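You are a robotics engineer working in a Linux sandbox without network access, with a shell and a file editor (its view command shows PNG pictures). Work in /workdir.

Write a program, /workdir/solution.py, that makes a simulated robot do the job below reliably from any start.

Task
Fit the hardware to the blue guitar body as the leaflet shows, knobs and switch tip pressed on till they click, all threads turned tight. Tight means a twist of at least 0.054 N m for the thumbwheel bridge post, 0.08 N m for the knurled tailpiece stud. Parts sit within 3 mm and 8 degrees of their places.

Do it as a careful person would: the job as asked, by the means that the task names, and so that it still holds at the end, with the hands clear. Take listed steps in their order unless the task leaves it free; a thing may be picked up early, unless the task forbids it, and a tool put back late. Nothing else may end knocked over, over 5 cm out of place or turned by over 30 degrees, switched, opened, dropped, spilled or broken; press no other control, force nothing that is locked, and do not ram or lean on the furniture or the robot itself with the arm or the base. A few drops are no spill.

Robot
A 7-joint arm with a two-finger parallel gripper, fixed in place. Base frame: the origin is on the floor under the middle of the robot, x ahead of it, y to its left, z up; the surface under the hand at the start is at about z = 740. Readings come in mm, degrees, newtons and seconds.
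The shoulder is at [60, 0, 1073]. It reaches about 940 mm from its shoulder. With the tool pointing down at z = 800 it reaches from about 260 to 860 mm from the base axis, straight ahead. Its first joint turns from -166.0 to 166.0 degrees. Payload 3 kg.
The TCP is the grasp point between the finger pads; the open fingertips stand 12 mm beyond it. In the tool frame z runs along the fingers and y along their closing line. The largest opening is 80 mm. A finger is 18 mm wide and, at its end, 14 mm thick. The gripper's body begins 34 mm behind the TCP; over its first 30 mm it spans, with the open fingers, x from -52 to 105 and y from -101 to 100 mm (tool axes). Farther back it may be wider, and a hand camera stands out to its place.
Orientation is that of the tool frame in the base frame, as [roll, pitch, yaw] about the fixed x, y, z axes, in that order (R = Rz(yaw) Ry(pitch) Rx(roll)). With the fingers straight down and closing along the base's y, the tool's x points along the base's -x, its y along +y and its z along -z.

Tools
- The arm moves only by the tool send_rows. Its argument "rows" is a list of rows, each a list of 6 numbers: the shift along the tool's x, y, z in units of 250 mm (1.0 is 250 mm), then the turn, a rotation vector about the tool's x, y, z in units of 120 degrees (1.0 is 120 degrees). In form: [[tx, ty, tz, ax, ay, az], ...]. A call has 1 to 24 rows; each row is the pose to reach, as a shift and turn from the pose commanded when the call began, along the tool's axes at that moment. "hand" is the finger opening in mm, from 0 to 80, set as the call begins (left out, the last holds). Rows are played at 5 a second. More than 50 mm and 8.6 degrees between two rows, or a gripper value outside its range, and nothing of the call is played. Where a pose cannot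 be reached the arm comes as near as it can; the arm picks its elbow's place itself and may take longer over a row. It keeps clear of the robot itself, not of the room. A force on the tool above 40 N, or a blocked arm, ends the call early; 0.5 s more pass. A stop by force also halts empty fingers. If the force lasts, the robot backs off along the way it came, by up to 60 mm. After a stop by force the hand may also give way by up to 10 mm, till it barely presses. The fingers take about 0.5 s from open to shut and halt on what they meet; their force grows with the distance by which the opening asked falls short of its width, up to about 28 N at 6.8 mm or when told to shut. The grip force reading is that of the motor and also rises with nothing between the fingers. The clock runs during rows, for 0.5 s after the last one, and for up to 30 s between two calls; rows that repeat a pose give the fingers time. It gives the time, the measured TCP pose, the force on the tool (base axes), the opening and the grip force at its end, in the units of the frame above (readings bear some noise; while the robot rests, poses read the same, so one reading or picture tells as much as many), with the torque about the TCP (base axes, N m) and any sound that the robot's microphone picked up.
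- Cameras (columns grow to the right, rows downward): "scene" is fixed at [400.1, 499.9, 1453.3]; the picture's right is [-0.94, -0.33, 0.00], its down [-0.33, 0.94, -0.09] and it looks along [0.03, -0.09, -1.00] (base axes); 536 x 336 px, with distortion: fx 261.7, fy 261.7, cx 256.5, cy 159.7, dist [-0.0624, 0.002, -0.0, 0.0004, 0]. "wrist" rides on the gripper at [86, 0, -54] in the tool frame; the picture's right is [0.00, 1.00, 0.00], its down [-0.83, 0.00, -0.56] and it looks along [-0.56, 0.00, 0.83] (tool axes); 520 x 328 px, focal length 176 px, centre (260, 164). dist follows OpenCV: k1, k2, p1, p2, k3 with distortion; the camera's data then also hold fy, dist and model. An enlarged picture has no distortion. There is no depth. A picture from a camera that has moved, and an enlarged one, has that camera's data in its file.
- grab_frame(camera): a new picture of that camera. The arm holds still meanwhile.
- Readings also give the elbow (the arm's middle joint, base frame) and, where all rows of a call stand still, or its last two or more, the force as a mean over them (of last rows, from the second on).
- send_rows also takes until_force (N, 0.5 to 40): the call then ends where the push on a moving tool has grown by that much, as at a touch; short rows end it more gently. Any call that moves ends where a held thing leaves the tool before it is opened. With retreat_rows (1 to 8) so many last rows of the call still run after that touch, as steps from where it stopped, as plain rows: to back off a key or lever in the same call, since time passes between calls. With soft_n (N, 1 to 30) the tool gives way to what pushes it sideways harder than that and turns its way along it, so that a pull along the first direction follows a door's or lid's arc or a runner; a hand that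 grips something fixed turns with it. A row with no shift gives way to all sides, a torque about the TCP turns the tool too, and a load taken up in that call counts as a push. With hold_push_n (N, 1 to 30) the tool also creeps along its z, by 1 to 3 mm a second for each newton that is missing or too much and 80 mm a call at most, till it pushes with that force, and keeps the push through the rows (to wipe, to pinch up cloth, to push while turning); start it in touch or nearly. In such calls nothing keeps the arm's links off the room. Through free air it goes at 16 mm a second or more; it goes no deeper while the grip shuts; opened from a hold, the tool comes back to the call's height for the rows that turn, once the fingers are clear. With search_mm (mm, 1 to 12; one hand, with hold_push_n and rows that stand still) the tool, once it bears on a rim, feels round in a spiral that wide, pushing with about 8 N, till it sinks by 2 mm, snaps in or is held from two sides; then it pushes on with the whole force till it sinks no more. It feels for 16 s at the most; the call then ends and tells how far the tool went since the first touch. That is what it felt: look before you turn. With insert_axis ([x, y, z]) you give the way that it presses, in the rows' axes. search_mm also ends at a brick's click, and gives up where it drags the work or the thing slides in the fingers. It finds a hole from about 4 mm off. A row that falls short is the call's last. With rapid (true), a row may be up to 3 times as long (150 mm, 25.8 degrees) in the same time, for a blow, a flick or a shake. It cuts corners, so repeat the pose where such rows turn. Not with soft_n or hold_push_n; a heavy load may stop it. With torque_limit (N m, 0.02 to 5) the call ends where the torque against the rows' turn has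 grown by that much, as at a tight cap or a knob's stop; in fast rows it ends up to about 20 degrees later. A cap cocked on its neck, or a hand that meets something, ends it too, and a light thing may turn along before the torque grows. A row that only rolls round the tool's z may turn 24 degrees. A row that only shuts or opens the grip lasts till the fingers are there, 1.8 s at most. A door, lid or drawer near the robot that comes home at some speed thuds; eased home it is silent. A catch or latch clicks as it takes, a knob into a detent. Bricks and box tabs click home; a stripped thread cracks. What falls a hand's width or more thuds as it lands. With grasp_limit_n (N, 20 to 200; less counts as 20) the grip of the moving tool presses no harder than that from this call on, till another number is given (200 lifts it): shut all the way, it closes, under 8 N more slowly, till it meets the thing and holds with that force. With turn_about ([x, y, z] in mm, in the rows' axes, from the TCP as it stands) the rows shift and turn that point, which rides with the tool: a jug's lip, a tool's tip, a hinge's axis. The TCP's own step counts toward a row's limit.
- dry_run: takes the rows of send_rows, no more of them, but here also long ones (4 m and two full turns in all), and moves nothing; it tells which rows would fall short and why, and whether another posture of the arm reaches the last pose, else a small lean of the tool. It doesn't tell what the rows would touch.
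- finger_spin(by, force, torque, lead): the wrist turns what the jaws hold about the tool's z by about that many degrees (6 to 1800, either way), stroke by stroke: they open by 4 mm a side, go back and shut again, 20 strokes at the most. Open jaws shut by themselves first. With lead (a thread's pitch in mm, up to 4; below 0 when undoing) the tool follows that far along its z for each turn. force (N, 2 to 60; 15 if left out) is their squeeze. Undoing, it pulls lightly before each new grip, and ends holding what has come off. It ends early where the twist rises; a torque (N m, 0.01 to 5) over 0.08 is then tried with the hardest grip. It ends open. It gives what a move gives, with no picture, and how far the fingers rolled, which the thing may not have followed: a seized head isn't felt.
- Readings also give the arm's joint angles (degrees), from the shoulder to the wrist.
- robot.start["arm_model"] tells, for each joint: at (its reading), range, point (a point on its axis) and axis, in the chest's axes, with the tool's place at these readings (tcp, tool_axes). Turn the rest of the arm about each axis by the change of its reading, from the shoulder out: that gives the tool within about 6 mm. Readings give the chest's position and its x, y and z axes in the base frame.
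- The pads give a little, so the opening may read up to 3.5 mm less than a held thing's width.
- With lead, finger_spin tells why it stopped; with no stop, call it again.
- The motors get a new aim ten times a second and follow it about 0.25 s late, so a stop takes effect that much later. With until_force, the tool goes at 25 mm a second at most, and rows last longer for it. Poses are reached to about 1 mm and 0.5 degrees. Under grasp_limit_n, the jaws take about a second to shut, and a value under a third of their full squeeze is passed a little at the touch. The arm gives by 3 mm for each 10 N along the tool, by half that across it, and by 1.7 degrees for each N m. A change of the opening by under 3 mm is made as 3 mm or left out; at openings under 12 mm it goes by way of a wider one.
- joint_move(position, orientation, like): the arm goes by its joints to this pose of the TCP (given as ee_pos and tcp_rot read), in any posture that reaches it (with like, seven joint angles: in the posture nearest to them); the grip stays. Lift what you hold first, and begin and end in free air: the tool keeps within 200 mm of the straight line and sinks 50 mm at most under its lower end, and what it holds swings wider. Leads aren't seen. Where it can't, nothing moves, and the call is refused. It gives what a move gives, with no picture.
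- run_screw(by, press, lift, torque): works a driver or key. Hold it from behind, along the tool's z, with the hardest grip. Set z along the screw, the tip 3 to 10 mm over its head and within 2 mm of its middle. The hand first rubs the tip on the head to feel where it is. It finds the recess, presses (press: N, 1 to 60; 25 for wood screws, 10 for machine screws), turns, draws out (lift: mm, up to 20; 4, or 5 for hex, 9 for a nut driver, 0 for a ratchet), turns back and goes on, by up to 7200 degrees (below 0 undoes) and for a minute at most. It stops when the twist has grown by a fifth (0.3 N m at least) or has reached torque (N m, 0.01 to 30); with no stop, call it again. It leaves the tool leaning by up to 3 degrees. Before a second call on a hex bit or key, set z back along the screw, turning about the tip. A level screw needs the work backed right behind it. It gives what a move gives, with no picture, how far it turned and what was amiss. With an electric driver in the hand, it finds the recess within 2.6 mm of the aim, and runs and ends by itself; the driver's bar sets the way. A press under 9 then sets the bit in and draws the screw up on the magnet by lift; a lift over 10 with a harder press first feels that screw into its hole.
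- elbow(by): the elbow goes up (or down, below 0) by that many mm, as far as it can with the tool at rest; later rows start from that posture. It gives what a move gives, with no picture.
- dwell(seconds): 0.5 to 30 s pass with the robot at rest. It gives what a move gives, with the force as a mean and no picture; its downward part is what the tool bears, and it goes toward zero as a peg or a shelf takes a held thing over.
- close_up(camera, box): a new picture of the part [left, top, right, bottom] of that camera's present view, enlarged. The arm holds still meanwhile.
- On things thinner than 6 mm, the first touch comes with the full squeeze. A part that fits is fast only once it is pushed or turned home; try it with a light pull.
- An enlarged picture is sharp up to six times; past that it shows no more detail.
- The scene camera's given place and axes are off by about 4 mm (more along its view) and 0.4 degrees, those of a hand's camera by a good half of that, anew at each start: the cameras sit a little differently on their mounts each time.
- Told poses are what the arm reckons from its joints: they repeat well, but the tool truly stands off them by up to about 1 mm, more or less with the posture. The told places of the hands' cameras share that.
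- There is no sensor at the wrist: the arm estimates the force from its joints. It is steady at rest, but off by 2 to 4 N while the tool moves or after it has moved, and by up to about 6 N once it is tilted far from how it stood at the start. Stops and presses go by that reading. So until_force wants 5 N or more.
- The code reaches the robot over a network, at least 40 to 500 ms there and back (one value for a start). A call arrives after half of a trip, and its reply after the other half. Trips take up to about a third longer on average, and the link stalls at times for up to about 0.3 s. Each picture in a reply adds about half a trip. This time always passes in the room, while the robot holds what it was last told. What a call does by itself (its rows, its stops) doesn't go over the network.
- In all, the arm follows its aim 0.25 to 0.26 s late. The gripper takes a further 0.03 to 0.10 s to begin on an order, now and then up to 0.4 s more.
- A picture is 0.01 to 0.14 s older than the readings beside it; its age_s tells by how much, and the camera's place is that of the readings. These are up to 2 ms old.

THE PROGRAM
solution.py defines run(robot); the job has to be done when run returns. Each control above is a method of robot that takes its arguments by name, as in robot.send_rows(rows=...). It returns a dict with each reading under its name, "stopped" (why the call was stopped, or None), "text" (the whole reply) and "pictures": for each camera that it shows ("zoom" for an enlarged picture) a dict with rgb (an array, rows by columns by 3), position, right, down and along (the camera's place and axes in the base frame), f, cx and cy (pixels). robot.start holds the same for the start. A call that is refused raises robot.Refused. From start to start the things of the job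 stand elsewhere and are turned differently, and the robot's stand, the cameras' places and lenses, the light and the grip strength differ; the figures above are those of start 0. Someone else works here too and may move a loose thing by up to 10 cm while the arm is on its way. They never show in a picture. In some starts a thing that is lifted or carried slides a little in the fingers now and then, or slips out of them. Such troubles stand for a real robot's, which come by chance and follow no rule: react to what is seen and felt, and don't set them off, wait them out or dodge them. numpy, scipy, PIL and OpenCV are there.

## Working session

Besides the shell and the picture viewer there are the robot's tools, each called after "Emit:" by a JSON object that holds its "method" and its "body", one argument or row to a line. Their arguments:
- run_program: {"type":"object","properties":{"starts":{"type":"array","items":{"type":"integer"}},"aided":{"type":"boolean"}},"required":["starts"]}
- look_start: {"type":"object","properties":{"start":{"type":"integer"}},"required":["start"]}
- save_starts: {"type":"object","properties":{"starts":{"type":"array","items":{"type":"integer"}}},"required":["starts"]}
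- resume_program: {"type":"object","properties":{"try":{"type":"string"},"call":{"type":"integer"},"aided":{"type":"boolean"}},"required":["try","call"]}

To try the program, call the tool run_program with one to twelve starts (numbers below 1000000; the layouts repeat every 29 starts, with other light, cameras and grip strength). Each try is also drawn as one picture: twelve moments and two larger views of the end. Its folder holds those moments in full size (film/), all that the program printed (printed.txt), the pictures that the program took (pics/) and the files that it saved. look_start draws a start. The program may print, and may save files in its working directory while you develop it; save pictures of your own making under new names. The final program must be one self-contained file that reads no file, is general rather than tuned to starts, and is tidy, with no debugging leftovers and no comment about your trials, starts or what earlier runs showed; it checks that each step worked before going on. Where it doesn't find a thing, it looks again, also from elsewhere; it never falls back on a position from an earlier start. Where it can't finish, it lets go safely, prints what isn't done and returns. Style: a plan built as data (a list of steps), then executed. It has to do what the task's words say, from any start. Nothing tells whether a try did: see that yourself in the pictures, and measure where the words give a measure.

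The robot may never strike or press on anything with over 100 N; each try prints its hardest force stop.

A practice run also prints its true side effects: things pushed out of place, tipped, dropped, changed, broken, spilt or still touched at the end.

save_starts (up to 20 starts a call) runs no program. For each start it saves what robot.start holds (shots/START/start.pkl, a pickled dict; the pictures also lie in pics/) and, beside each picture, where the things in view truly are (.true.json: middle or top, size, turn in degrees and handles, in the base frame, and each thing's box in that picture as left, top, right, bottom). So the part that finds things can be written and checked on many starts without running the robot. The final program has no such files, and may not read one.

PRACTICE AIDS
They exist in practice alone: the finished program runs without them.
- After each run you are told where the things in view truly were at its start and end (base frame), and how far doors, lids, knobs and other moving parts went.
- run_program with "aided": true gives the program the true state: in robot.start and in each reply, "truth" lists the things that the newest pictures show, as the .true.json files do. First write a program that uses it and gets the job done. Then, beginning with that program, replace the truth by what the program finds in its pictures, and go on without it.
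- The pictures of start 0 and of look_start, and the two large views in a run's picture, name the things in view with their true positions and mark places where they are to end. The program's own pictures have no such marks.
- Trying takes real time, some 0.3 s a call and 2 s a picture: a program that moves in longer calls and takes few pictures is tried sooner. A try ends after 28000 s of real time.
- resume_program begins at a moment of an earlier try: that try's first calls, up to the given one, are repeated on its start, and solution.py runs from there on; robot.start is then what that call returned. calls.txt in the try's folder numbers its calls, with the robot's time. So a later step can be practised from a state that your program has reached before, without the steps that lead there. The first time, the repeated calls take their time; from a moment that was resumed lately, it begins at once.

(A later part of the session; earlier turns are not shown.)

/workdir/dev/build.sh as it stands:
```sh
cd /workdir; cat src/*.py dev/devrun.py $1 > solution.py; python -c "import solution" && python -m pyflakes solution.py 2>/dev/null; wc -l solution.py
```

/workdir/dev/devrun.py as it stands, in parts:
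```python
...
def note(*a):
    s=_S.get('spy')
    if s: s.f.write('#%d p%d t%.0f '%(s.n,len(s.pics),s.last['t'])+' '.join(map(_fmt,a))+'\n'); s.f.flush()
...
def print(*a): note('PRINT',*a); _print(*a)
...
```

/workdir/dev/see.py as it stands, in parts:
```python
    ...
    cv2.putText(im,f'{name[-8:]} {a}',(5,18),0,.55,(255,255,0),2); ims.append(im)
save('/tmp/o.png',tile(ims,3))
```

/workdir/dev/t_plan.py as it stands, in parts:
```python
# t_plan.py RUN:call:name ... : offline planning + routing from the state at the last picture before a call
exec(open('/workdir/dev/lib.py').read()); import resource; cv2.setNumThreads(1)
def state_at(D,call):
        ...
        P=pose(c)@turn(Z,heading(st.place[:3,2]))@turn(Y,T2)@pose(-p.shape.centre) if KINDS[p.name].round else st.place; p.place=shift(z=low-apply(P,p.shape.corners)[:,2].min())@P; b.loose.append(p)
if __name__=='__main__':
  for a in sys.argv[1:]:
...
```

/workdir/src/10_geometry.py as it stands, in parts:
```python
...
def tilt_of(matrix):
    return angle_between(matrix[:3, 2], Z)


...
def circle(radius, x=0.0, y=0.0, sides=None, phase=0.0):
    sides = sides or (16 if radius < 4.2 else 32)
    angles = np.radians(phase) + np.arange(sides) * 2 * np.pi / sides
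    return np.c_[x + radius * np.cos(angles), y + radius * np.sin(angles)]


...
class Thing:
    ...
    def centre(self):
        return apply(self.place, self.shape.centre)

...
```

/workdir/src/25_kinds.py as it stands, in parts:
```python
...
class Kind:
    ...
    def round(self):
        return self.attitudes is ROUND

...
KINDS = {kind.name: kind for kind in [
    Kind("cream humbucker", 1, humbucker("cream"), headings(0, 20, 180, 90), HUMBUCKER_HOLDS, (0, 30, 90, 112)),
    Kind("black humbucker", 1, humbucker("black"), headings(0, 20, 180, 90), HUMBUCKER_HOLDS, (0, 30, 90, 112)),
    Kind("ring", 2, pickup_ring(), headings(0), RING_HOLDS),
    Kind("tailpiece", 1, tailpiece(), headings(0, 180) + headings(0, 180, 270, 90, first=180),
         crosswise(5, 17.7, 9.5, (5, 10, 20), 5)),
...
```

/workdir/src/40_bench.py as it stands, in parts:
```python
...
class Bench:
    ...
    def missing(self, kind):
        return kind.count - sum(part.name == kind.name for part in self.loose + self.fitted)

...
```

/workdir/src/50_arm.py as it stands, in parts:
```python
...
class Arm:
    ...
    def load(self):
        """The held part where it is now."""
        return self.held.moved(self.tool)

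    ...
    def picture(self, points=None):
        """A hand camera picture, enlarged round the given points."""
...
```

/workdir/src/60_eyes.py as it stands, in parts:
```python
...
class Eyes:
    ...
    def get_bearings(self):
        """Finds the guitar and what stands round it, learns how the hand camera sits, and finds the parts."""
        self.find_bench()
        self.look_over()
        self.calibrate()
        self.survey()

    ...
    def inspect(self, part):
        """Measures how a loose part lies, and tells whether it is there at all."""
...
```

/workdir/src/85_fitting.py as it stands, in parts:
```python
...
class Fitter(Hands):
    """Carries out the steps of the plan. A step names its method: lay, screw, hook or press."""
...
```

Emit:
{"method": "run_program", "body": {
  "starts": [20,21,22,23,24,25,26,27]
}}

```text
start 20: the program ran to its end; ended at 2342 s after 1446 calls; force stops 0; side effects: none; picture: runs/019_start20/film.png
truly, at the start (base frame, mm): blue guitar body middle [537.0, 343.0, 771.0], turned -45.0 degrees; cream humbucker middle [697.0, 94.0, 763.0], turned 166.0 degrees; pickup ring middle [791.0, 153.0, 752.0], turned -43.0 degrees; black humbucker middle [780.0, -9.0, 763.0], turned -135.0 degrees; pickup ring middle [843.0, 104.0, 752.0], turned -43.0 degrees; guitar bridge middle [423.0, 617.0, 754.0], turned 168.0 degrees; gold tailpiece middle [313.0, 617.0, 763.0], turned -45.0 degrees; switch washer middle [665.0, 13.0, 758.0], turned -43.0 degrees; thumbwheel bridge post middle [235.0, 568.0, 761.0], turned -45.0 degrees; knurled tailpiece stud middle [325.0, 563.0, 761.0], turned 133.0 degrees; thumbwheel bridge post middle [178.0, 561.0, 752.0], turned 153.0 degrees; knurled tailpiece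 stud middle [324.0, 430.0, 748.0], turned 75.0 degrees; gold volume knob middle [339.0, 523.0, 756.0], turned 127.0 degrees; black tone knob middle [230.0, 391.0, 752.0], turned 128.0 degrees; gold volume knob middle [308.0, 695.0, 751.0], turned 5.0 degrees; black tone knob middle [296.0, 470.0, 756.0], turned 2.0 degrees
truly, at the end (base frame, mm): blue guitar body middle [536.0, 343.0, 771.0], turned -45.0 degrees; cream humbucker middle [601.0, 283.0, 780.0], turned 136.0 degrees; pickup ring middle [602.0, 283.0, 787.0], turned -44.0 degrees; black humbucker middle [533.0, 349.0, 780.0], turned -44.0 degrees; pickup ring middle [533.0, 349.0, 787.0], turned -44.0 degrees; guitar bridge middle [504.0, 379.0, 795.0], turned 135.0 degrees; gold tailpiece middle [470.0, 412.0, 792.0], turned -45.0 degrees; switch washer middle [701.0, 313.0, 785.0], turned -17.0 degrees; thumbwheel bridge post middle [529.0, 405.0, 789.0], turned 20.0 degrees; knurled tailpiece stud middle [498.0, 441.0, 787.0], turned -66.0 degrees; thumbwheel bridge post middle [477.0, 352.0, 789.0], turned 131.0 degrees; knurled tailpiece stud middle [440.0, 383.0, 787.0], turned -141.0 degrees; gold volume knob middle [447.0, 319.0, 793.0], turned 106.0 degrees; black tone knob middle [352.0, 356.0, 793.0], turned 114.0 degrees; gold volume knob middle [401.0, 303.0, 793.0], turned -41.0 degrees; black tone knob middle [396.0, 369.0, 793.0], turned -14.0 degrees
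Trouble: no stud can be found.
Trouble: no stud can be found.
Trouble: no stud can be found.
All the hardware is fitted.

start 21: the program ran to its end; ended at 2074 s after 1155 calls; force stops 1, the hardest at 40 N; side effects: none; picture: runs/019_start21/film.png
truly, at the start (base frame, mm): blue guitar body middle [573.0, -51.0, 771.0], turned -92.0 degrees; cream humbucker middle [404.0, -427.0, 763.0], turned 177.0 degrees; pickup ring middle [618.0, -349.0, 752.0], turned -90.0 degrees; black humbucker middle [516.0, -403.0, 763.0], turned 110.0 degrees; pickup ring middle [639.0, -447.0, 752.0], turned 32.0 degrees; guitar bridge middle [553.0, 253.0, 763.0], turned 55.0 degrees; gold tailpiece middle [575.0, 352.0, 755.0], turned -65.0 degrees; switch washer middle [430.0, -355.0, 758.0], turned -90.0 degrees; thumbwheel bridge post middle [689.0, 372.0, 752.0], turned 108.0 degrees; knurled tailpiece stud middle [399.0, 332.0, 761.0], turned 51.0 degrees; thumbwheel bridge post middle [430.0, 371.0, 752.0], turned 63.0 degrees; knurled tailpiece stud middle [449.0, 307.0, 761.0], turned 9.0 degrees; gold volume knob middle [481.0, 370.0, 751.0], turned -35.0 degrees; black tone knob middle [414.0, 251.0, 756.0], turned -89.0 degrees; gold volume knob middle [410.0, 207.0, 756.0], turned 131.0 degrees; black tone knob middle [461.0, 252.0, 756.0], turned -89.0 degrees
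truly, at the end (base frame, mm): blue guitar body middle [571.0, -51.0, 771.0], turned -91.0 degrees; cream humbucker middle [572.0, -140.0, 780.0], turned -91.0 degrees; pickup ring middle [573.0, -46.0, 787.0], turned -91.0 degrees; black humbucker middle [573.0, -46.0, 780.0], turned 89.0 degrees; pickup ring middle [572.0, -140.0, 787.0], turned 89.0 degrees; guitar bridge middle [574.0, -3.0, 795.0], turned 89.0 degrees; gold tailpiece middle [575.0, 44.0, 792.0], turned -91.0 degrees; switch washer middle [644.0, -283.0, 741.0], turned -67.0 degrees; thumbwheel bridge post middle [537.0, -3.0, 789.0], turned -141.0 degrees; knurled tailpiece stud middle [616.0, 44.0, 787.0], turned -60.0 degrees; thumbwheel bridge post middle [611.0, -4.0, 789.0], turned 61.0 degrees; knurled tailpiece stud middle [534.0, 45.0, 787.0], turned 178.0 degrees; gold volume knob middle [448.0, 19.0, 793.0], turned -96.0 degrees; black tone knob middle [493.0, 68.0, 793.0], turned -118.0 degrees; gold volume knob middle [492.0, -4.0, 793.0], turned 91.0 degrees; black tone knob middle [454.0, 91.0, 793.0], turned -113.0 degrees
Trouble: the tailpiece slipped out of the fingers.
The tailpiece is not where it was.
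Trouble: the washer slipped out of the fingers.
The washer is not where it was.
Trouble: there is no way to grip the washer.
Trouble: there is no way to grip the washer.
Trouble: there is no way to grip the washer.
Trouble: there is no way to grip the washer.
Trouble: there is no way to grip the washer.
Trouble: there is no way to grip the washer.
Not done: washer, tip.

start 22: the program ran to its end; ended at 1654 s after 1004 calls; force stops 0; side effects: none; picture: runs/019_start22/film.png
truly, at the start (base frame, mm): blue guitar body middle [422.0, 338.0, 771.0], turned -45.0 degrees; cream humbucker middle [550.0, 69.0, 763.0], turned -44.0 degrees; pickup ring middle [641.0, 138.0, 752.0], turned -177.0 degrees; black humbucker middle [602.0, 19.0, 763.0], turned -44.0 degrees; pickup ring middle [747.0, 103.0, 749.0], turned -26.0 degrees; guitar bridge middle [232.0, 634.0, 758.0], turned -47.0 degrees; gold tailpiece middle [157.0, 527.0, 762.0], turned 135.0 degrees; switch washer middle [504.0, 12.0, 758.0], turned -44.0 degrees; thumbwheel bridge post middle [6.0, 502.0, 761.0], turned -159.0 degrees; knurled tailpiece stud middle [152.0, 457.0, 761.0], turned 56.0 degrees; thumbwheel bridge post middle [260.0, 582.0, 761.0], turned -87.0 degrees; knurled tailpiece stud middle [136.0, 425.0, 752.0], turned -54.0 degrees; gold volume knob middle [288.0, 614.0, 752.0], turned -13.0 degrees; black tone knob middle [99.0, 407.0, 756.0], turned -141.0 degrees; gold volume knob middle [54.0, 526.0, 756.0], turned -19.0 degrees; black tone knob middle [165.0, 665.0, 756.0], turned -125.0 degrees
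truly, at the end (base frame, mm): blue guitar body middle [421.0, 337.0, 771.0], turned -45.0 degrees; cream humbucker middle [486.0, 276.0, 780.0], turned -45.0 degrees; pickup ring middle [420.0, 342.0, 787.0], turned 135.0 degrees; black humbucker middle [419.0, 343.0, 780.0], turned -45.0 degrees; pickup ring middle [485.0, 276.0, 787.0], turned -45.0 degrees; guitar bridge middle [389.0, 373.0, 795.0], turned -45.0 degrees; gold tailpiece middle [355.0, 407.0, 792.0], turned -45.0 degrees; switch washer middle [586.0, 305.0, 785.0], turned -8.0 degrees; thumbwheel bridge post middle [416.0, 399.0, 789.0], turned -80.0 degrees; knurled tailpiece stud middle [385.0, 436.0, 787.0], turned -123.0 degrees; thumbwheel bridge post middle [363.0, 347.0, 789.0], turned 109.0 degrees; knurled tailpiece stud middle [326.0, 379.0, 787.0], turned -55.0 degrees; gold volume knob middle [286.0, 299.0, 793.0], turned -26.0 degrees; black tone knob middle [282.0, 365.0, 793.0], turned -178.0 degrees; gold volume knob middle [332.0, 314.0, 793.0], turned -67.0 degrees; black tone knob middle [238.0, 353.0, 793.0], turned -143.0 degrees
All the hardware is fitted.

start 23: the program ran to its end; ended at 2219 s after 1443 calls; force stops 0; side effects: none; picture: runs/019_start23/film.png
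truly, at the start (base frame, mm): blue guitar body middle [541.0, -102.0, 771.0], turned -89.0 degrees; cream humbucker middle [503.0, -399.0, 763.0], turned -90.0 degrees; pickup ring middle [629.0, -389.0, 752.0], turned 171.0 degrees; black humbucker middle [522.0, -522.0, 760.0], turned 75.0 degrees; pickup ring middle [646.0, -517.0, 751.0], turned 44.0 degrees; guitar bridge middle [653.0, 177.0, 755.0], turned -25.0 degrees; gold tailpiece middle [684.0, 316.0, 750.0], turned -103.0 degrees; switch washer middle [430.0, -405.0, 758.0], turned -90.0 degrees; thumbwheel bridge post middle [641.0, 255.0, 761.0], turned 161.0 degrees; knurled tailpiece stud middle [418.0, 161.0, 761.0], turned -67.0 degrees; thumbwheel bridge post middle [434.0, 222.0, 761.0], turned 3.0 degrees; knurled tailpiece stud middle [492.0, 298.0, 761.0], turned 87.0 degrees; gold volume knob middle [573.0, 233.0, 756.0], turned 47.0 degrees; black tone knob middle [440.0, 322.0, 747.0], turned -32.0 degrees; gold volume knob middle [572.0, 325.0, 752.0], turned -1.0 degrees; black tone knob middle [476.0, 175.0, 756.0], turned 70.0 degrees
truly, at the end (base frame, mm): blue guitar body middle [541.0, -102.0, 771.0], turned -89.0 degrees; cream humbucker middle [544.0, -191.0, 780.0], turned -89.0 degrees; pickup ring middle [543.0, -97.0, 787.0], turned -89.0 degrees; black humbucker middle [543.0, -97.0, 780.0], turned 91.0 degrees; pickup ring middle [544.0, -191.0, 787.0], turned -89.0 degrees; guitar bridge middle [542.0, -54.0, 795.0], turned -89.0 degrees; gold tailpiece middle [683.0, 319.0, 749.0], turned 75.0 degrees; switch washer middle [430.0, -405.0, 758.0], turned -90.0 degrees; thumbwheel bridge post middle [506.0, -55.0, 789.0], turned -142.0 degrees; knurled tailpiece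 stud middle [583.0, -5.0, 787.0], turned 71.0 degrees; thumbwheel bridge post middle [580.0, -53.0, 789.0], turned 15.0 degrees; knurled tailpiece stud middle [501.0, -7.0, 787.0], turned -35.0 degrees; gold volume knob middle [558.0, 195.0, 756.0], turned -139.0 degrees; black tone knob middle [440.0, 322.0, 747.0], turned -32.0 degrees; gold volume knob middle [448.0, 245.0, 756.0], turned -7.0 degrees; black tone knob middle [476.0, 175.0, 756.0], turned 70.0 degrees
Trouble: the fingers did not get a proper hold of the tailpiece.
Trouble: the fingers did not get a proper hold of the tailpiece.
Trouble: the fingers did not get a proper hold of the tailpiece.
Trouble: the fingers did not get a proper hold of the tailpiece.
Trouble: the tailpiece could not be got into a good grip.
Trouble: the fingers did not get a proper hold of the tailpiece.
Trouble: there is no way to grip the tailpiece.
Not done: tailpiece, gold knob, gold knob, black knob, black knob, washer, tip.

start 24: the program ran to its end; ended at 1676 s after 962 calls; force stops 0; side effects: none; picture: runs/019_start24/film.png
truly, at the start (base frame, mm): blue guitar body middle [533.0, 376.0, 771.0], turned -46.0 degrees; cream humbucker middle [712.0, 169.0, 763.0], turned -43.0 degrees; pickup ring middle [790.0, 226.0, 752.0], turned -45.0 degrees; black humbucker middle [735.0, 38.0, 763.0], turned -152.0 degrees; pickup ring middle [876.0, 182.0, 753.0], turned -14.0 degrees; guitar bridge middle [435.0, 638.0, 747.0], turned 145.0 degrees; gold tailpiece middle [290.0, 614.0, 761.0], turned 165.0 degrees; switch washer middle [661.0, 88.0, 758.0], turned -45.0 degrees; thumbwheel bridge post middle [319.0, 529.0, 752.0], turned -130.0 degrees; knurled tailpiece stud middle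 [260.0, 510.0, 761.0], turned 28.0 degrees; thumbwheel bridge post middle [392.0, 676.0, 761.0], turned -163.0 degrees; knurled tailpiece stud middle [164.0, 601.0, 761.0], turned 144.0 degrees; gold volume knob middle [215.0, 556.0, 756.0], turned 83.0 degrees; black tone knob middle [126.0, 562.0, 751.0], turned 156.0 degrees; gold volume knob middle [212.0, 619.0, 756.0], turned 132.0 degrees; black tone knob middle [292.0, 740.0, 753.0], turned -142.0 degrees
truly, at the end (base frame, mm): blue guitar body middle [533.0, 376.0, 771.0], turned -46.0 degrees; cream humbucker middle [596.0, 313.0, 780.0], turned -46.0 degrees; pickup ring middle [532.0, 381.0, 787.0], turned -46.0 degrees; black humbucker middle [531.0, 381.0, 780.0], turned -46.0 degrees; pickup ring middle [597.0, 313.0, 787.0], turned 134.0 degrees; guitar bridge middle [435.0, 638.0, 747.0], turned 145.0 degrees; gold tailpiece middle [767.0, 143.0, 755.0], turned 75.0 degrees; switch washer middle [661.0, 88.0, 758.0], turned -45.0 degrees; thumbwheel bridge post middle [529.0, 438.0, 789.0], turned -6.0 degrees; knurled tailpiece stud middle [439.0, 419.0, 787.0], turned 38.0 degrees; thumbwheel bridge post middle [475.0, 387.0, 789.0], turned -171.0 degrees; knurled tailpiece stud middle [498.0, 475.0, 787.0], turned -145.0 degrees; gold volume knob middle [215.0, 556.0, 756.0], turned 83.0 degrees; black tone knob middle [127.0, 561.0, 751.0], turned 156.0 degrees; gold volume knob middle [212.0, 619.0, 756.0], turned 132.0 degrees; black tone knob middle [292.0, 740.0, 753.0], turned -143.0 degrees
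Trouble: the tailpiece slipped out of the fingers.
The tailpiece is not where it was.
Trouble: there is no way to grip the bridge.
Trouble: there is no way to grip the bridge.
Trouble: there is no way to grip the bridge.
Trouble: there is no way to grip the bridge.
Trouble: there is no way to grip the bridge.
Trouble: there is no way to grip the bridge.
Not done: bridge, tailpiece, gold knob, gold knob, black knob, black knob, washer, tip.

start 25: the program ran to its end; ended at 1685 s after 953 calls; force stops 0; side effects: none; picture: runs/019_start25/film.png
truly, at the start (base frame, mm): blue guitar body middle [470.0, 332.0, 771.0], turned -45.0 degrees; cream humbucker middle [638.0, 74.0, 763.0], turned -45.0 degrees; pickup ring middle [716.0, 186.0, 752.0], turned 105.0 degrees; black humbucker middle [682.0, 16.0, 763.0], turned 172.0 degrees; pickup ring middle [813.0, 84.0, 752.0], turned 47.0 degrees; guitar bridge middle [212.0, 571.0, 763.0], turned -38.0 degrees; gold tailpiece middle [290.0, 647.0, 757.0], turned -49.0 degrees; switch washer middle [590.0, 18.0, 758.0], turned -45.0 degrees; thumbwheel bridge post middle [181.0, 601.0, 761.0], turned 174.0 degrees; knurled tailpiece stud middle [192.0, 467.0, 761.0], turned 153.0 degrees; knurled tailpiece stud middle [145.0, 549.0, 761.0], turned -173.0 degrees; gold volume knob middle [223.0, 440.0, 753.0], turned -46.0 degrees; black tone knob middle [247.0, 662.0, 756.0], turned 132.0 degrees; gold volume knob middle [190.0, 401.0, 752.0], turned -141.0 degrees; black tone knob middle [132.0, 479.0, 756.0], turned -61.0 degrees; switch tip middle [778.0, 44.0, 748.0], turned -77.0 degrees
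truly, at the end (base frame, mm): blue guitar body middle [469.0, 331.0, 771.0], turned -45.0 degrees; cream humbucker middle [534.0, 271.0, 780.0], turned -45.0 degrees; pickup ring middle [467.0, 336.0, 787.0], turned 135.0 degrees; black humbucker middle [466.0, 336.0, 780.0], turned -45.0 degrees; pickup ring middle [535.0, 271.0, 787.0], turned -44.0 degrees; guitar bridge middle [437.0, 367.0, 795.0], turned -45.0 degrees; gold tailpiece middle [402.0, 400.0, 792.0], turned -45.0 degrees; switch washer middle [634.0, 301.0, 785.0], turned -17.0 degrees; thumbwheel bridge post middle [462.0, 393.0, 789.0], turned 29.0 degrees; knurled tailpiece stud middle [373.0, 371.0, 787.0], turned -175.0 degrees; thumbwheel bridge post middle [410.0, 340.0, 789.0], turned 154.0 degrees; knurled tailpiece stud middle [431.0, 430.0, 787.0], turned -113.0 degrees; gold volume knob middle [334.0, 291.0, 793.0], turned -121.0 degrees; black tone knob middle [285.0, 344.0, 793.0], turned 92.0 degrees; gold volume knob middle [380.0, 307.0, 793.0], turned -172.0 degrees; black tone knob middle [329.0, 357.0, 793.0], turned -91.0 degrees
All the hardware is fitted.

start 26: the program ran to its end; ended at 1760 s after 1062 calls; force stops 0; side effects: none; picture: runs/019_start26/film.png
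truly, at the start (base frame, mm): blue guitar body middle [530.0, 352.0, 771.0], turned -45.0 degrees; cream humbucker middle [709.0, 144.0, 763.0], turned -45.0 degrees; pickup ring middle [790.0, 226.0, 752.0], turned -45.0 degrees; black humbucker middle [759.0, 93.0, 763.0], turned -45.0 degrees; pickup ring middle [844.0, 145.0, 752.0], turned -164.0 degrees; guitar bridge middle [424.0, 684.0, 755.0], turned -20.0 degrees; gold tailpiece middle [358.0, 776.0, 749.0], turned -144.0 degrees; switch washer middle [661.0, 88.0, 758.0], turned -45.0 degrees; thumbwheel bridge post middle [208.0, 671.0, 748.0], turned -135.0 degrees; knurled tailpiece stud middle [238.0, 450.0, 752.0], turned 73.0 degrees; thumbwheel bridge post middle [338.0, 617.0, 761.0], turned 94.0 degrees; knurled tailpiece stud middle [213.0, 475.0, 752.0], turned -58.0 degrees; gold volume knob middle [170.0, 626.0, 751.0], turned 60.0 degrees; black tone knob middle [307.0, 761.0, 752.0], turned -151.0 degrees; gold volume knob middle [157.0, 576.0, 756.0], turned 129.0 degrees; black tone knob middle [253.0, 488.0, 756.0], turned 140.0 degrees
truly, at the end (base frame, mm): blue guitar body middle [529.0, 352.0, 771.0], turned -45.0 degrees; cream humbucker middle [594.0, 291.0, 780.0], turned -45.0 degrees; pickup ring middle [594.0, 292.0, 787.0], turned -45.0 degrees; black humbucker middle [526.0, 359.0, 780.0], turned -45.0 degrees; pickup ring middle [526.0, 360.0, 787.0], turned 135.0 degrees; guitar bridge middle [497.0, 388.0, 795.0], turned -45.0 degrees; gold tailpiece middle [358.0, 776.0, 749.0], turned -144.0 degrees; switch washer middle [661.0, 88.0, 758.0], turned -45.0 degrees; thumbwheel bridge post middle [471.0, 362.0, 789.0], turned -101.0 degrees; knurled tailpiece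 stud middle [434.0, 393.0, 787.0], turned 28.0 degrees; thumbwheel bridge post middle [523.0, 414.0, 789.0], turned -3.0 degrees; knurled tailpiece stud middle [492.0, 451.0, 787.0], turned -172.0 degrees; gold volume knob middle [170.0, 626.0, 751.0], turned 60.0 degrees; black tone knob middle [342.0, 598.0, 761.0], turned -88.0 degrees; gold volume knob middle [157.0, 576.0, 756.0], turned 129.0 degrees; black tone knob middle [253.0, 488.0, 756.0], turned 140.0 degrees
Trouble: the stud does not show under the fingers.
The stud is not where it was.
Trouble: there is no way to grip the tailpiece.
Trouble: there is no way to grip the tailpiece.
Trouble: there is no way to grip the tailpiece.
Trouble: there is no way to grip the tailpiece.
Trouble: there is no way to grip the tailpiece.
Trouble: there is no way to grip the tailpiece.
Trouble: there is no way to grip the tailpiece.
Not done: tailpiece, gold knob, gold knob, black knob, black knob, washer, tip.

start 27: the program ran to its end; ended at 2181 s after 1501 calls; force stops 0; side effects: none; picture: runs/019_start27/film.png
truly, at the start (base frame, mm): blue guitar body middle [482.0, 359.0, 771.0], turned -43.0 degrees; cream humbucker middle [637.0, 76.0, 763.0], turned -43.0 degrees; pickup ring middle [727.0, 186.0, 752.0], turned 169.0 degrees; black humbucker middle [674.0, 10.0, 763.0], turned 51.0 degrees; pickup ring middle [762.0, 62.0, 752.0], turned 129.0 degrees; guitar bridge middle [325.0, 627.0, 755.0], turned 133.0 degrees; gold tailpiece middle [242.0, 617.0, 763.0], turned -45.0 degrees; switch washer middle [592.0, 19.0, 758.0], turned -43.0 degrees; thumbwheel bridge post middle [205.0, 636.0, 761.0], turned -12.0 degrees; knurled tailpiece stud middle [65.0, 551.0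, 752.0], turned 33.0 degrees; thumbwheel bridge post middle [133.0, 584.0, 752.0], turned 129.0 degrees; knurled tailpiece stud middle [59.0, 495.0, 752.0], turned -27.0 degrees; gold volume knob middle [137.0, 523.0, 756.0], turned 51.0 degrees; black tone knob middle [180.0, 421.0, 756.0], turned -94.0 degrees; gold volume knob middle [271.0, 530.0, 756.0], turned -1.0 degrees; black tone knob middle [187.0, 477.0, 756.0], turned -45.0 degrees
truly, at the end (base frame, mm): blue guitar body middle [482.0, 358.0, 771.0], turned -43.0 degrees; cream humbucker middle [549.0, 300.0, 780.0], turned -43.0 degrees; pickup ring middle [480.0, 363.0, 787.0], turned 137.0 degrees; black humbucker middle [480.0, 364.0, 780.0], turned 137.0 degrees; pickup ring middle [549.0, 300.0, 787.0], turned 137.0 degrees; guitar bridge middle [325.0, 627.0, 755.0], turned 133.0 degrees; gold tailpiece middle [242.0, 617.0, 763.0], turned -45.0 degrees; switch washer middle [592.0, 19.0, 758.0], turned -43.0 degrees; thumbwheel bridge post middle [205.0, 636.0, 761.0], turned -12.0 degrees; knurled tailpiece stud middle [441.0, 455.0, 787.0], turned 63.0 degrees; thumbwheel bridge post middle [133.0, 584.0, 752.0], turned 129.0 degrees; knurled tailpiece stud middle [-11.0, 559.0, 748.0], turned -127.0 degrees; gold volume knob middle [137.0, 523.0, 756.0], turned 51.0 degrees; black tone knob middle [180.0, 421.0, 756.0], turned -94.0 degrees; gold volume knob middle [271.0, 530.0, 756.0], turned -1.0 degrees; black tone knob middle [187.0, 477.0, 756.0], turned -45.0 degrees
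Trouble: the stud does not show under the fingers.
The stud is not where it was.
Trouble: no stud can be found.
Trouble: no stud can be found.
Trouble: no stud can be found.
Trouble: no stud can be found.
Trouble: no stud can be found.
Trouble: no stud can be found.
Trouble: no stud can be found.
Not done: stud, post, post, bridge, tailpiece, gold knob, gold knob, black knob, black knob, washer, tip.
```

Emit:
{"method": "save_starts", "body": {
  "starts": [20,21,22,23,24,25,26,27]
}}

```text
shots/20: start.pkl, pics/000_scene.true.json, pics/000_wrist.true.json
shots/21: start.pkl, pics/000_scene.true.json, pics/000_wrist.true.json
shots/22: start.pkl, pics/000_scene.true.json, pics/000_wrist.true.json
shots/23: start.pkl, pics/000_scene.true.json, pics/000_wrist.true.json
shots/24: start.pkl, pics/000_scene.true.json, pics/000_wrist.true.json
shots/25: start.pkl, pics/000_scene.true.json, pics/000_wrist.true.json
shots/26: start.pkl, pics/000_scene.true.json, pics/000_wrist.true.json
shots/27: start.pkl, pics/000_scene.true.json, pics/000_wrist.true.json
```

```bash
cd /workdir; ls runs/019_start23 runs/019_start23/pics | head -20; ls runs/019_start23/pics | wc -l; head -5 runs/019_start23/calls.txt | cut -c1-250; cat runs/019_start23/pics/$(ls runs/019_start23/pics | grep json | tail -1) | cut -c1-500
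```

```text
runs/019_start23:
calls.txt
film
film.png
pics
printed.txt
solution.py

runs/019_start23/pics:
000_scene.json
000_scene.png
000_wrist.json
000_wrist.png
006_zoom.json
006_zoom.png
009_zoom.json
009_zoom.png
011_zoom.json
011_zoom.png
015_zoom.json
510
1 3.9 s send_rows
2 7.1 s joint_move
3 10.2 s joint_move
4 11.3 s dwell
5 11.4 s close_up
{"position": [478.6, 241.5, 831.5], "right": [-0.2501, 0.9682, -0.0045], "down": [0.7208, 0.1893, 0.6668], "along": [0.6465, 0.1636, -0.7453], "f": 800.7, "cx": 250.9, "cy": -104.8, "age_s": 0.114}
```

```bash
cd /workdir && cat > /tmp/tr.py <<'EOF'
import json,glob
for s in range(28):
    seen={}
    for f in glob.glob(f'/workdir/shots/{s}/pics/*.true.json'):
        T=json.load(open(f)); T=T if isinstance(T,list) else T.get('things',T)
        for t in T: seen[t['name'],tuple(t['centre'])]=t
    print(s,' | '.join('%s z%.0f T%s'%(t['name'].split()[-1][:4] if 'humb' not in t['name'] else 'hb',t['centre'][2],t.get('tilt')) for t in seen.values() if any(k in t['name'] for k in('guitar bridge','gold tailp','humb','washer','ring')) and (t.get('tilt') or t['centre'][2]<748)))
EOF
python /tmp/tr.py; for s in 21 23 24 26 27; do ls runs/019_start$s/pics | grep png | tail -n +1 | wc -l; done
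```

```text
0 ring z752 T10 | brid z746 T0 | hb z758 T49
1 hb z760 T14 | ring z749 T11 | hb z747 T120
2 hb z762 T21 | ring z750 T9 | brid z760 T9 | tail z754 T9
3 brid z759 T18 | tail z756 T18
4 brid z761 T8 | tail z757 T8
5 
6 brid z761 T8 | tail z760 T8
7 brid z761 T8
8 ring z751 T8 | brid z754 T11 | tail z758 T8
9 hb z759 T20
10 hb z760 T23 | ring z750 T7 | brid z753 T30 | tail z757 T13
11 hb z759 T12 | ring z752 T9 | brid z753 T12
12 ring z752 T10
13 hb z760 T20 | hb z747 T120
14 hb z760 T11 | tail z758 T18
15 hb z761 T12 | brid z762 T9
16 hb z761 T12 | ring z751 T11 | brid z763 T1 | tail z759 T16
17 tail z753 T14
18 hb z762 T13 | ring z750 T9 | tail z759 T8 | hb z748 T90
19 brid z758 T8 | hb z749 T49 | hb z747 T120
20 brid z754 T12
21 
22 ring z749 T12 | brid z758 T8 | tail z762 T8
23 hb z760 T15 | ring z751 T9 | tail z750 T34
24 brid z747 T90 | tail z761 T8
25 ring z752 T10 | tail z757 T8
26 brid z755 T11 | tail z749 T90 | hb z748 T90
27 
203
255
171
187
362
```

```bash
cd /workdir && cat > dev/near.py <<'EOF'
# near.py RUN x y z [n] [from] : the pictures of a run that show a point largest -> /tmp/o.png
import sys,json,glob,numpy as np,cv2
def near(run,P,n=4,first=0,last=9999,half=75):
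    out=[]
    for f in sorted(glob.glob(f'/workdir/runs/{run}/pics/*_zoom.json')):
        k=int(f.split('/')[-1].split('_')[0]); c=json.load(open(f))
        if not first<=k<=last: continue
        L=(np.array(P)-c['position'])@np.c_[c['right'],c['down'],c['along']]
        if L[2]<20: continue
        px=np.array([c['cx'],c['cy']])+c['f']*L[:2]/L[2]
        if (px>30).all() and (px<(490,300)).all(): out.append((c['f']/L[2],k,f,px))
    return out
if __name__=='__main__':
    rows=[]
    for a in sys.argv[1:]:
        run,x,y,z,*r=a.split(':'); o=near(run,list(map(float,(x,y,z))),4,*map(int,r)); o=sorted(o,key=lambda t:(t[0]<2,t[1]))[:3]
        ims=[]
        for sc,k,f,px in o:
            im=cv2.imread(f[:-4]+'png'); im=cv2.resize(im,(520,328)); cv2.circle(im,tuple(int(v) for v in px),3,(255,0,255),1); cv2.putText(im,f'{run} {k}',(4,14),0,.5,(0,255,255),1); ims.append(im)
        while len(ims)<3: ims.append(np.zeros((328,520,3),np.uint8))
        rows.append(np.hstack(ims))
    cv2.imwrite('/tmp/o.png',np.vstack(rows))
EOF
python dev/near.py 019_start23:684:316:750:600 019_start24:435:638:747:600 019_start26:358:776:749:700 019_start21:644:-283:741:950
```

```text
(no output)
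```

View /tmp/o.png

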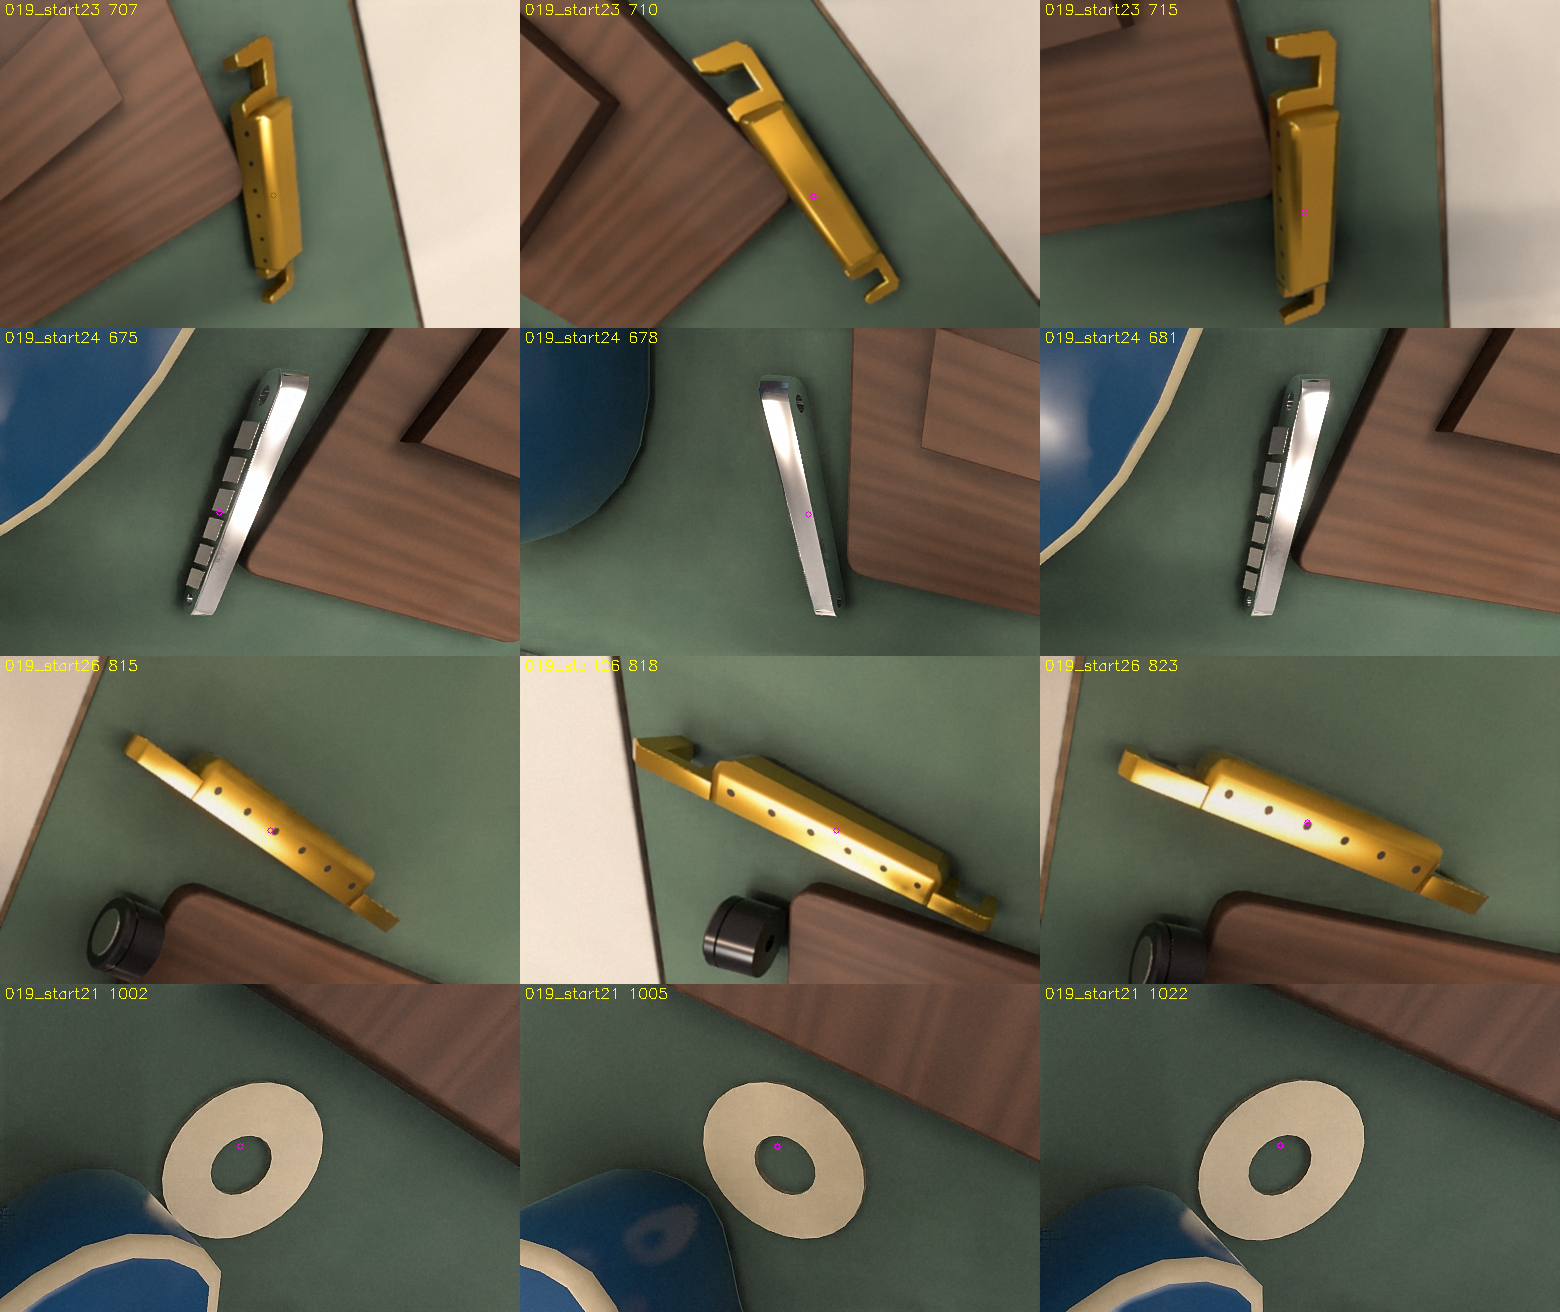

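```bash
cd /workdir && cat > /tmp/n2.py <<'EOF'
import sys; sys.path.insert(0,'/workdir/dev')
from near import *
rows=[]
for run,P,first in (('019_start27',(-11,559,748),300),('019_start20',(324,430,748),0)):
    o=near(run,P,4,first); print(run,len(o),[(k,round(s,1)) for s,k,_,_ in o][:40])
    o=o[:3]+sorted(o,key=lambda t:-t[0])[:3]
    ims=[]
    for sc,k,f,px in o:
        im=cv2.imread(f[:-4]+'png'); h=int(55*sc); im=cv2.getRectSubPix(im,(2*h,2*h),tuple(map(float,px))); im=cv2.resize(im,(260,260),interpolation=cv2.INTER_CUBIC); cv2.putText(im,f'{run[4:]} {k}',(4,14),0,.5,(0,255,255),1); ims.append(im)
    while len(ims)<6: ims.append(np.zeros((260,260,3),np.uint8))
    rows.append(np.hstack(ims))
cv2.imwrite('/tmp/o.png',np.vstack(rows))
EOF
python /tmp/n2.py
```

```text
019_start27 3 [(305, np.float64(1.4)), (308, np.float64(1.5)), (311, np.float64(1.6))]
019_start20 41 [(6, np.float64(0.5)), (9, np.float64(0.7)), (26, np.float64(1.2)), (65, np.float64(1.4)), (70, np.float64(1.4)), (114, np.float64(1.4)), (128, np.float64(1.4)), (132, np.float64(1.4)), (1361, np.float64(1.9)), (1364, np.float64(1.9)), (1387, np.float64(2.5)), (1393, np.float64(2.9)), (1403, np.float64(1.7)), (1406, np.float64(1.6)), (1494, np.float64(1.2)), (1507, np.float64(1.3)), (1512, np.float64(1.3)), (1515, np.float64(1.3)), (231, np.float64(1.3)), (479, np.float64(1.4)), (491, np.float64(1.4)), (496, np.float64(1.4)), (557, np.float64(1.2)), (583, np.float64(1.4)), (596, np.float64(1.4)), (600, np.float64(1.4)), (687, np.float64(1.4)), (699, np.float64(1.4)), (704, np.float64(1.4)), (764, np.float64(0.5)), (766, np.float64(0.7)), (776, np.float64(1.2)), (804, np.float64(1.4)), (807, np.float64(1.4)), (823, np.float64(4.9)), (826, np.float64(4.9)), (829, np.float64(4.9)), (832, np.float64(4.9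)), (838, np.float64(7.8)), (887, np.float64(4.4))]
```

View /tmp/o.png

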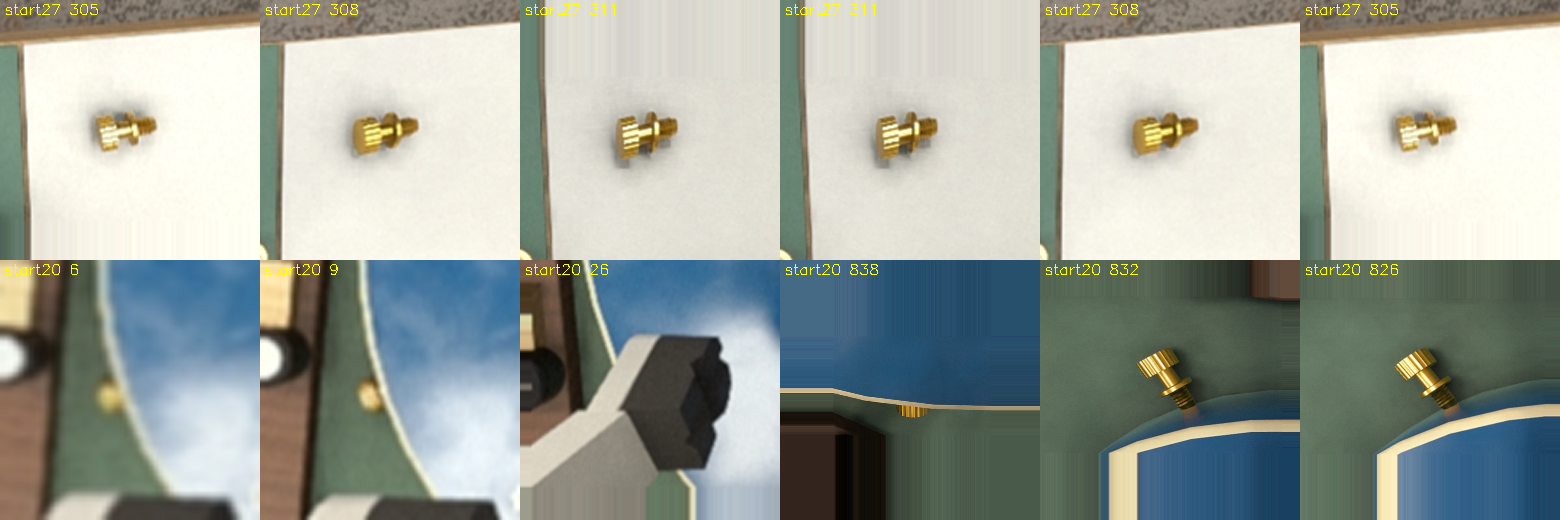

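```bash
cd /workdir && cat > dev/exp5.py <<'EOF'


import os
def _run(robot):
    S=int(os.getcwd().split('start')[-1].split('/')[0]) if 'start' in os.getcwd() else None
    note('cwd',os.getcwd())
    F=Fitter(robot); F.eyes.get_bearings(); arm,b=F.arm,F.bench
    note('missing',[k.name for k in KINDS.values() if b.missing(k)>0])
    odd=[p for p in b.loose if p.name in('bridge','tailpiece') and tilt_of(p.place)>25]
    for p in odd:
        F.eyes.inspect(p); note('odd',p.name,p.centre.round(1),p.place[:3,:3].round(2))
    arm.picture()
EOF
sh dev/build.sh dev/exp5.py
```

```text
2575 solution.py
```

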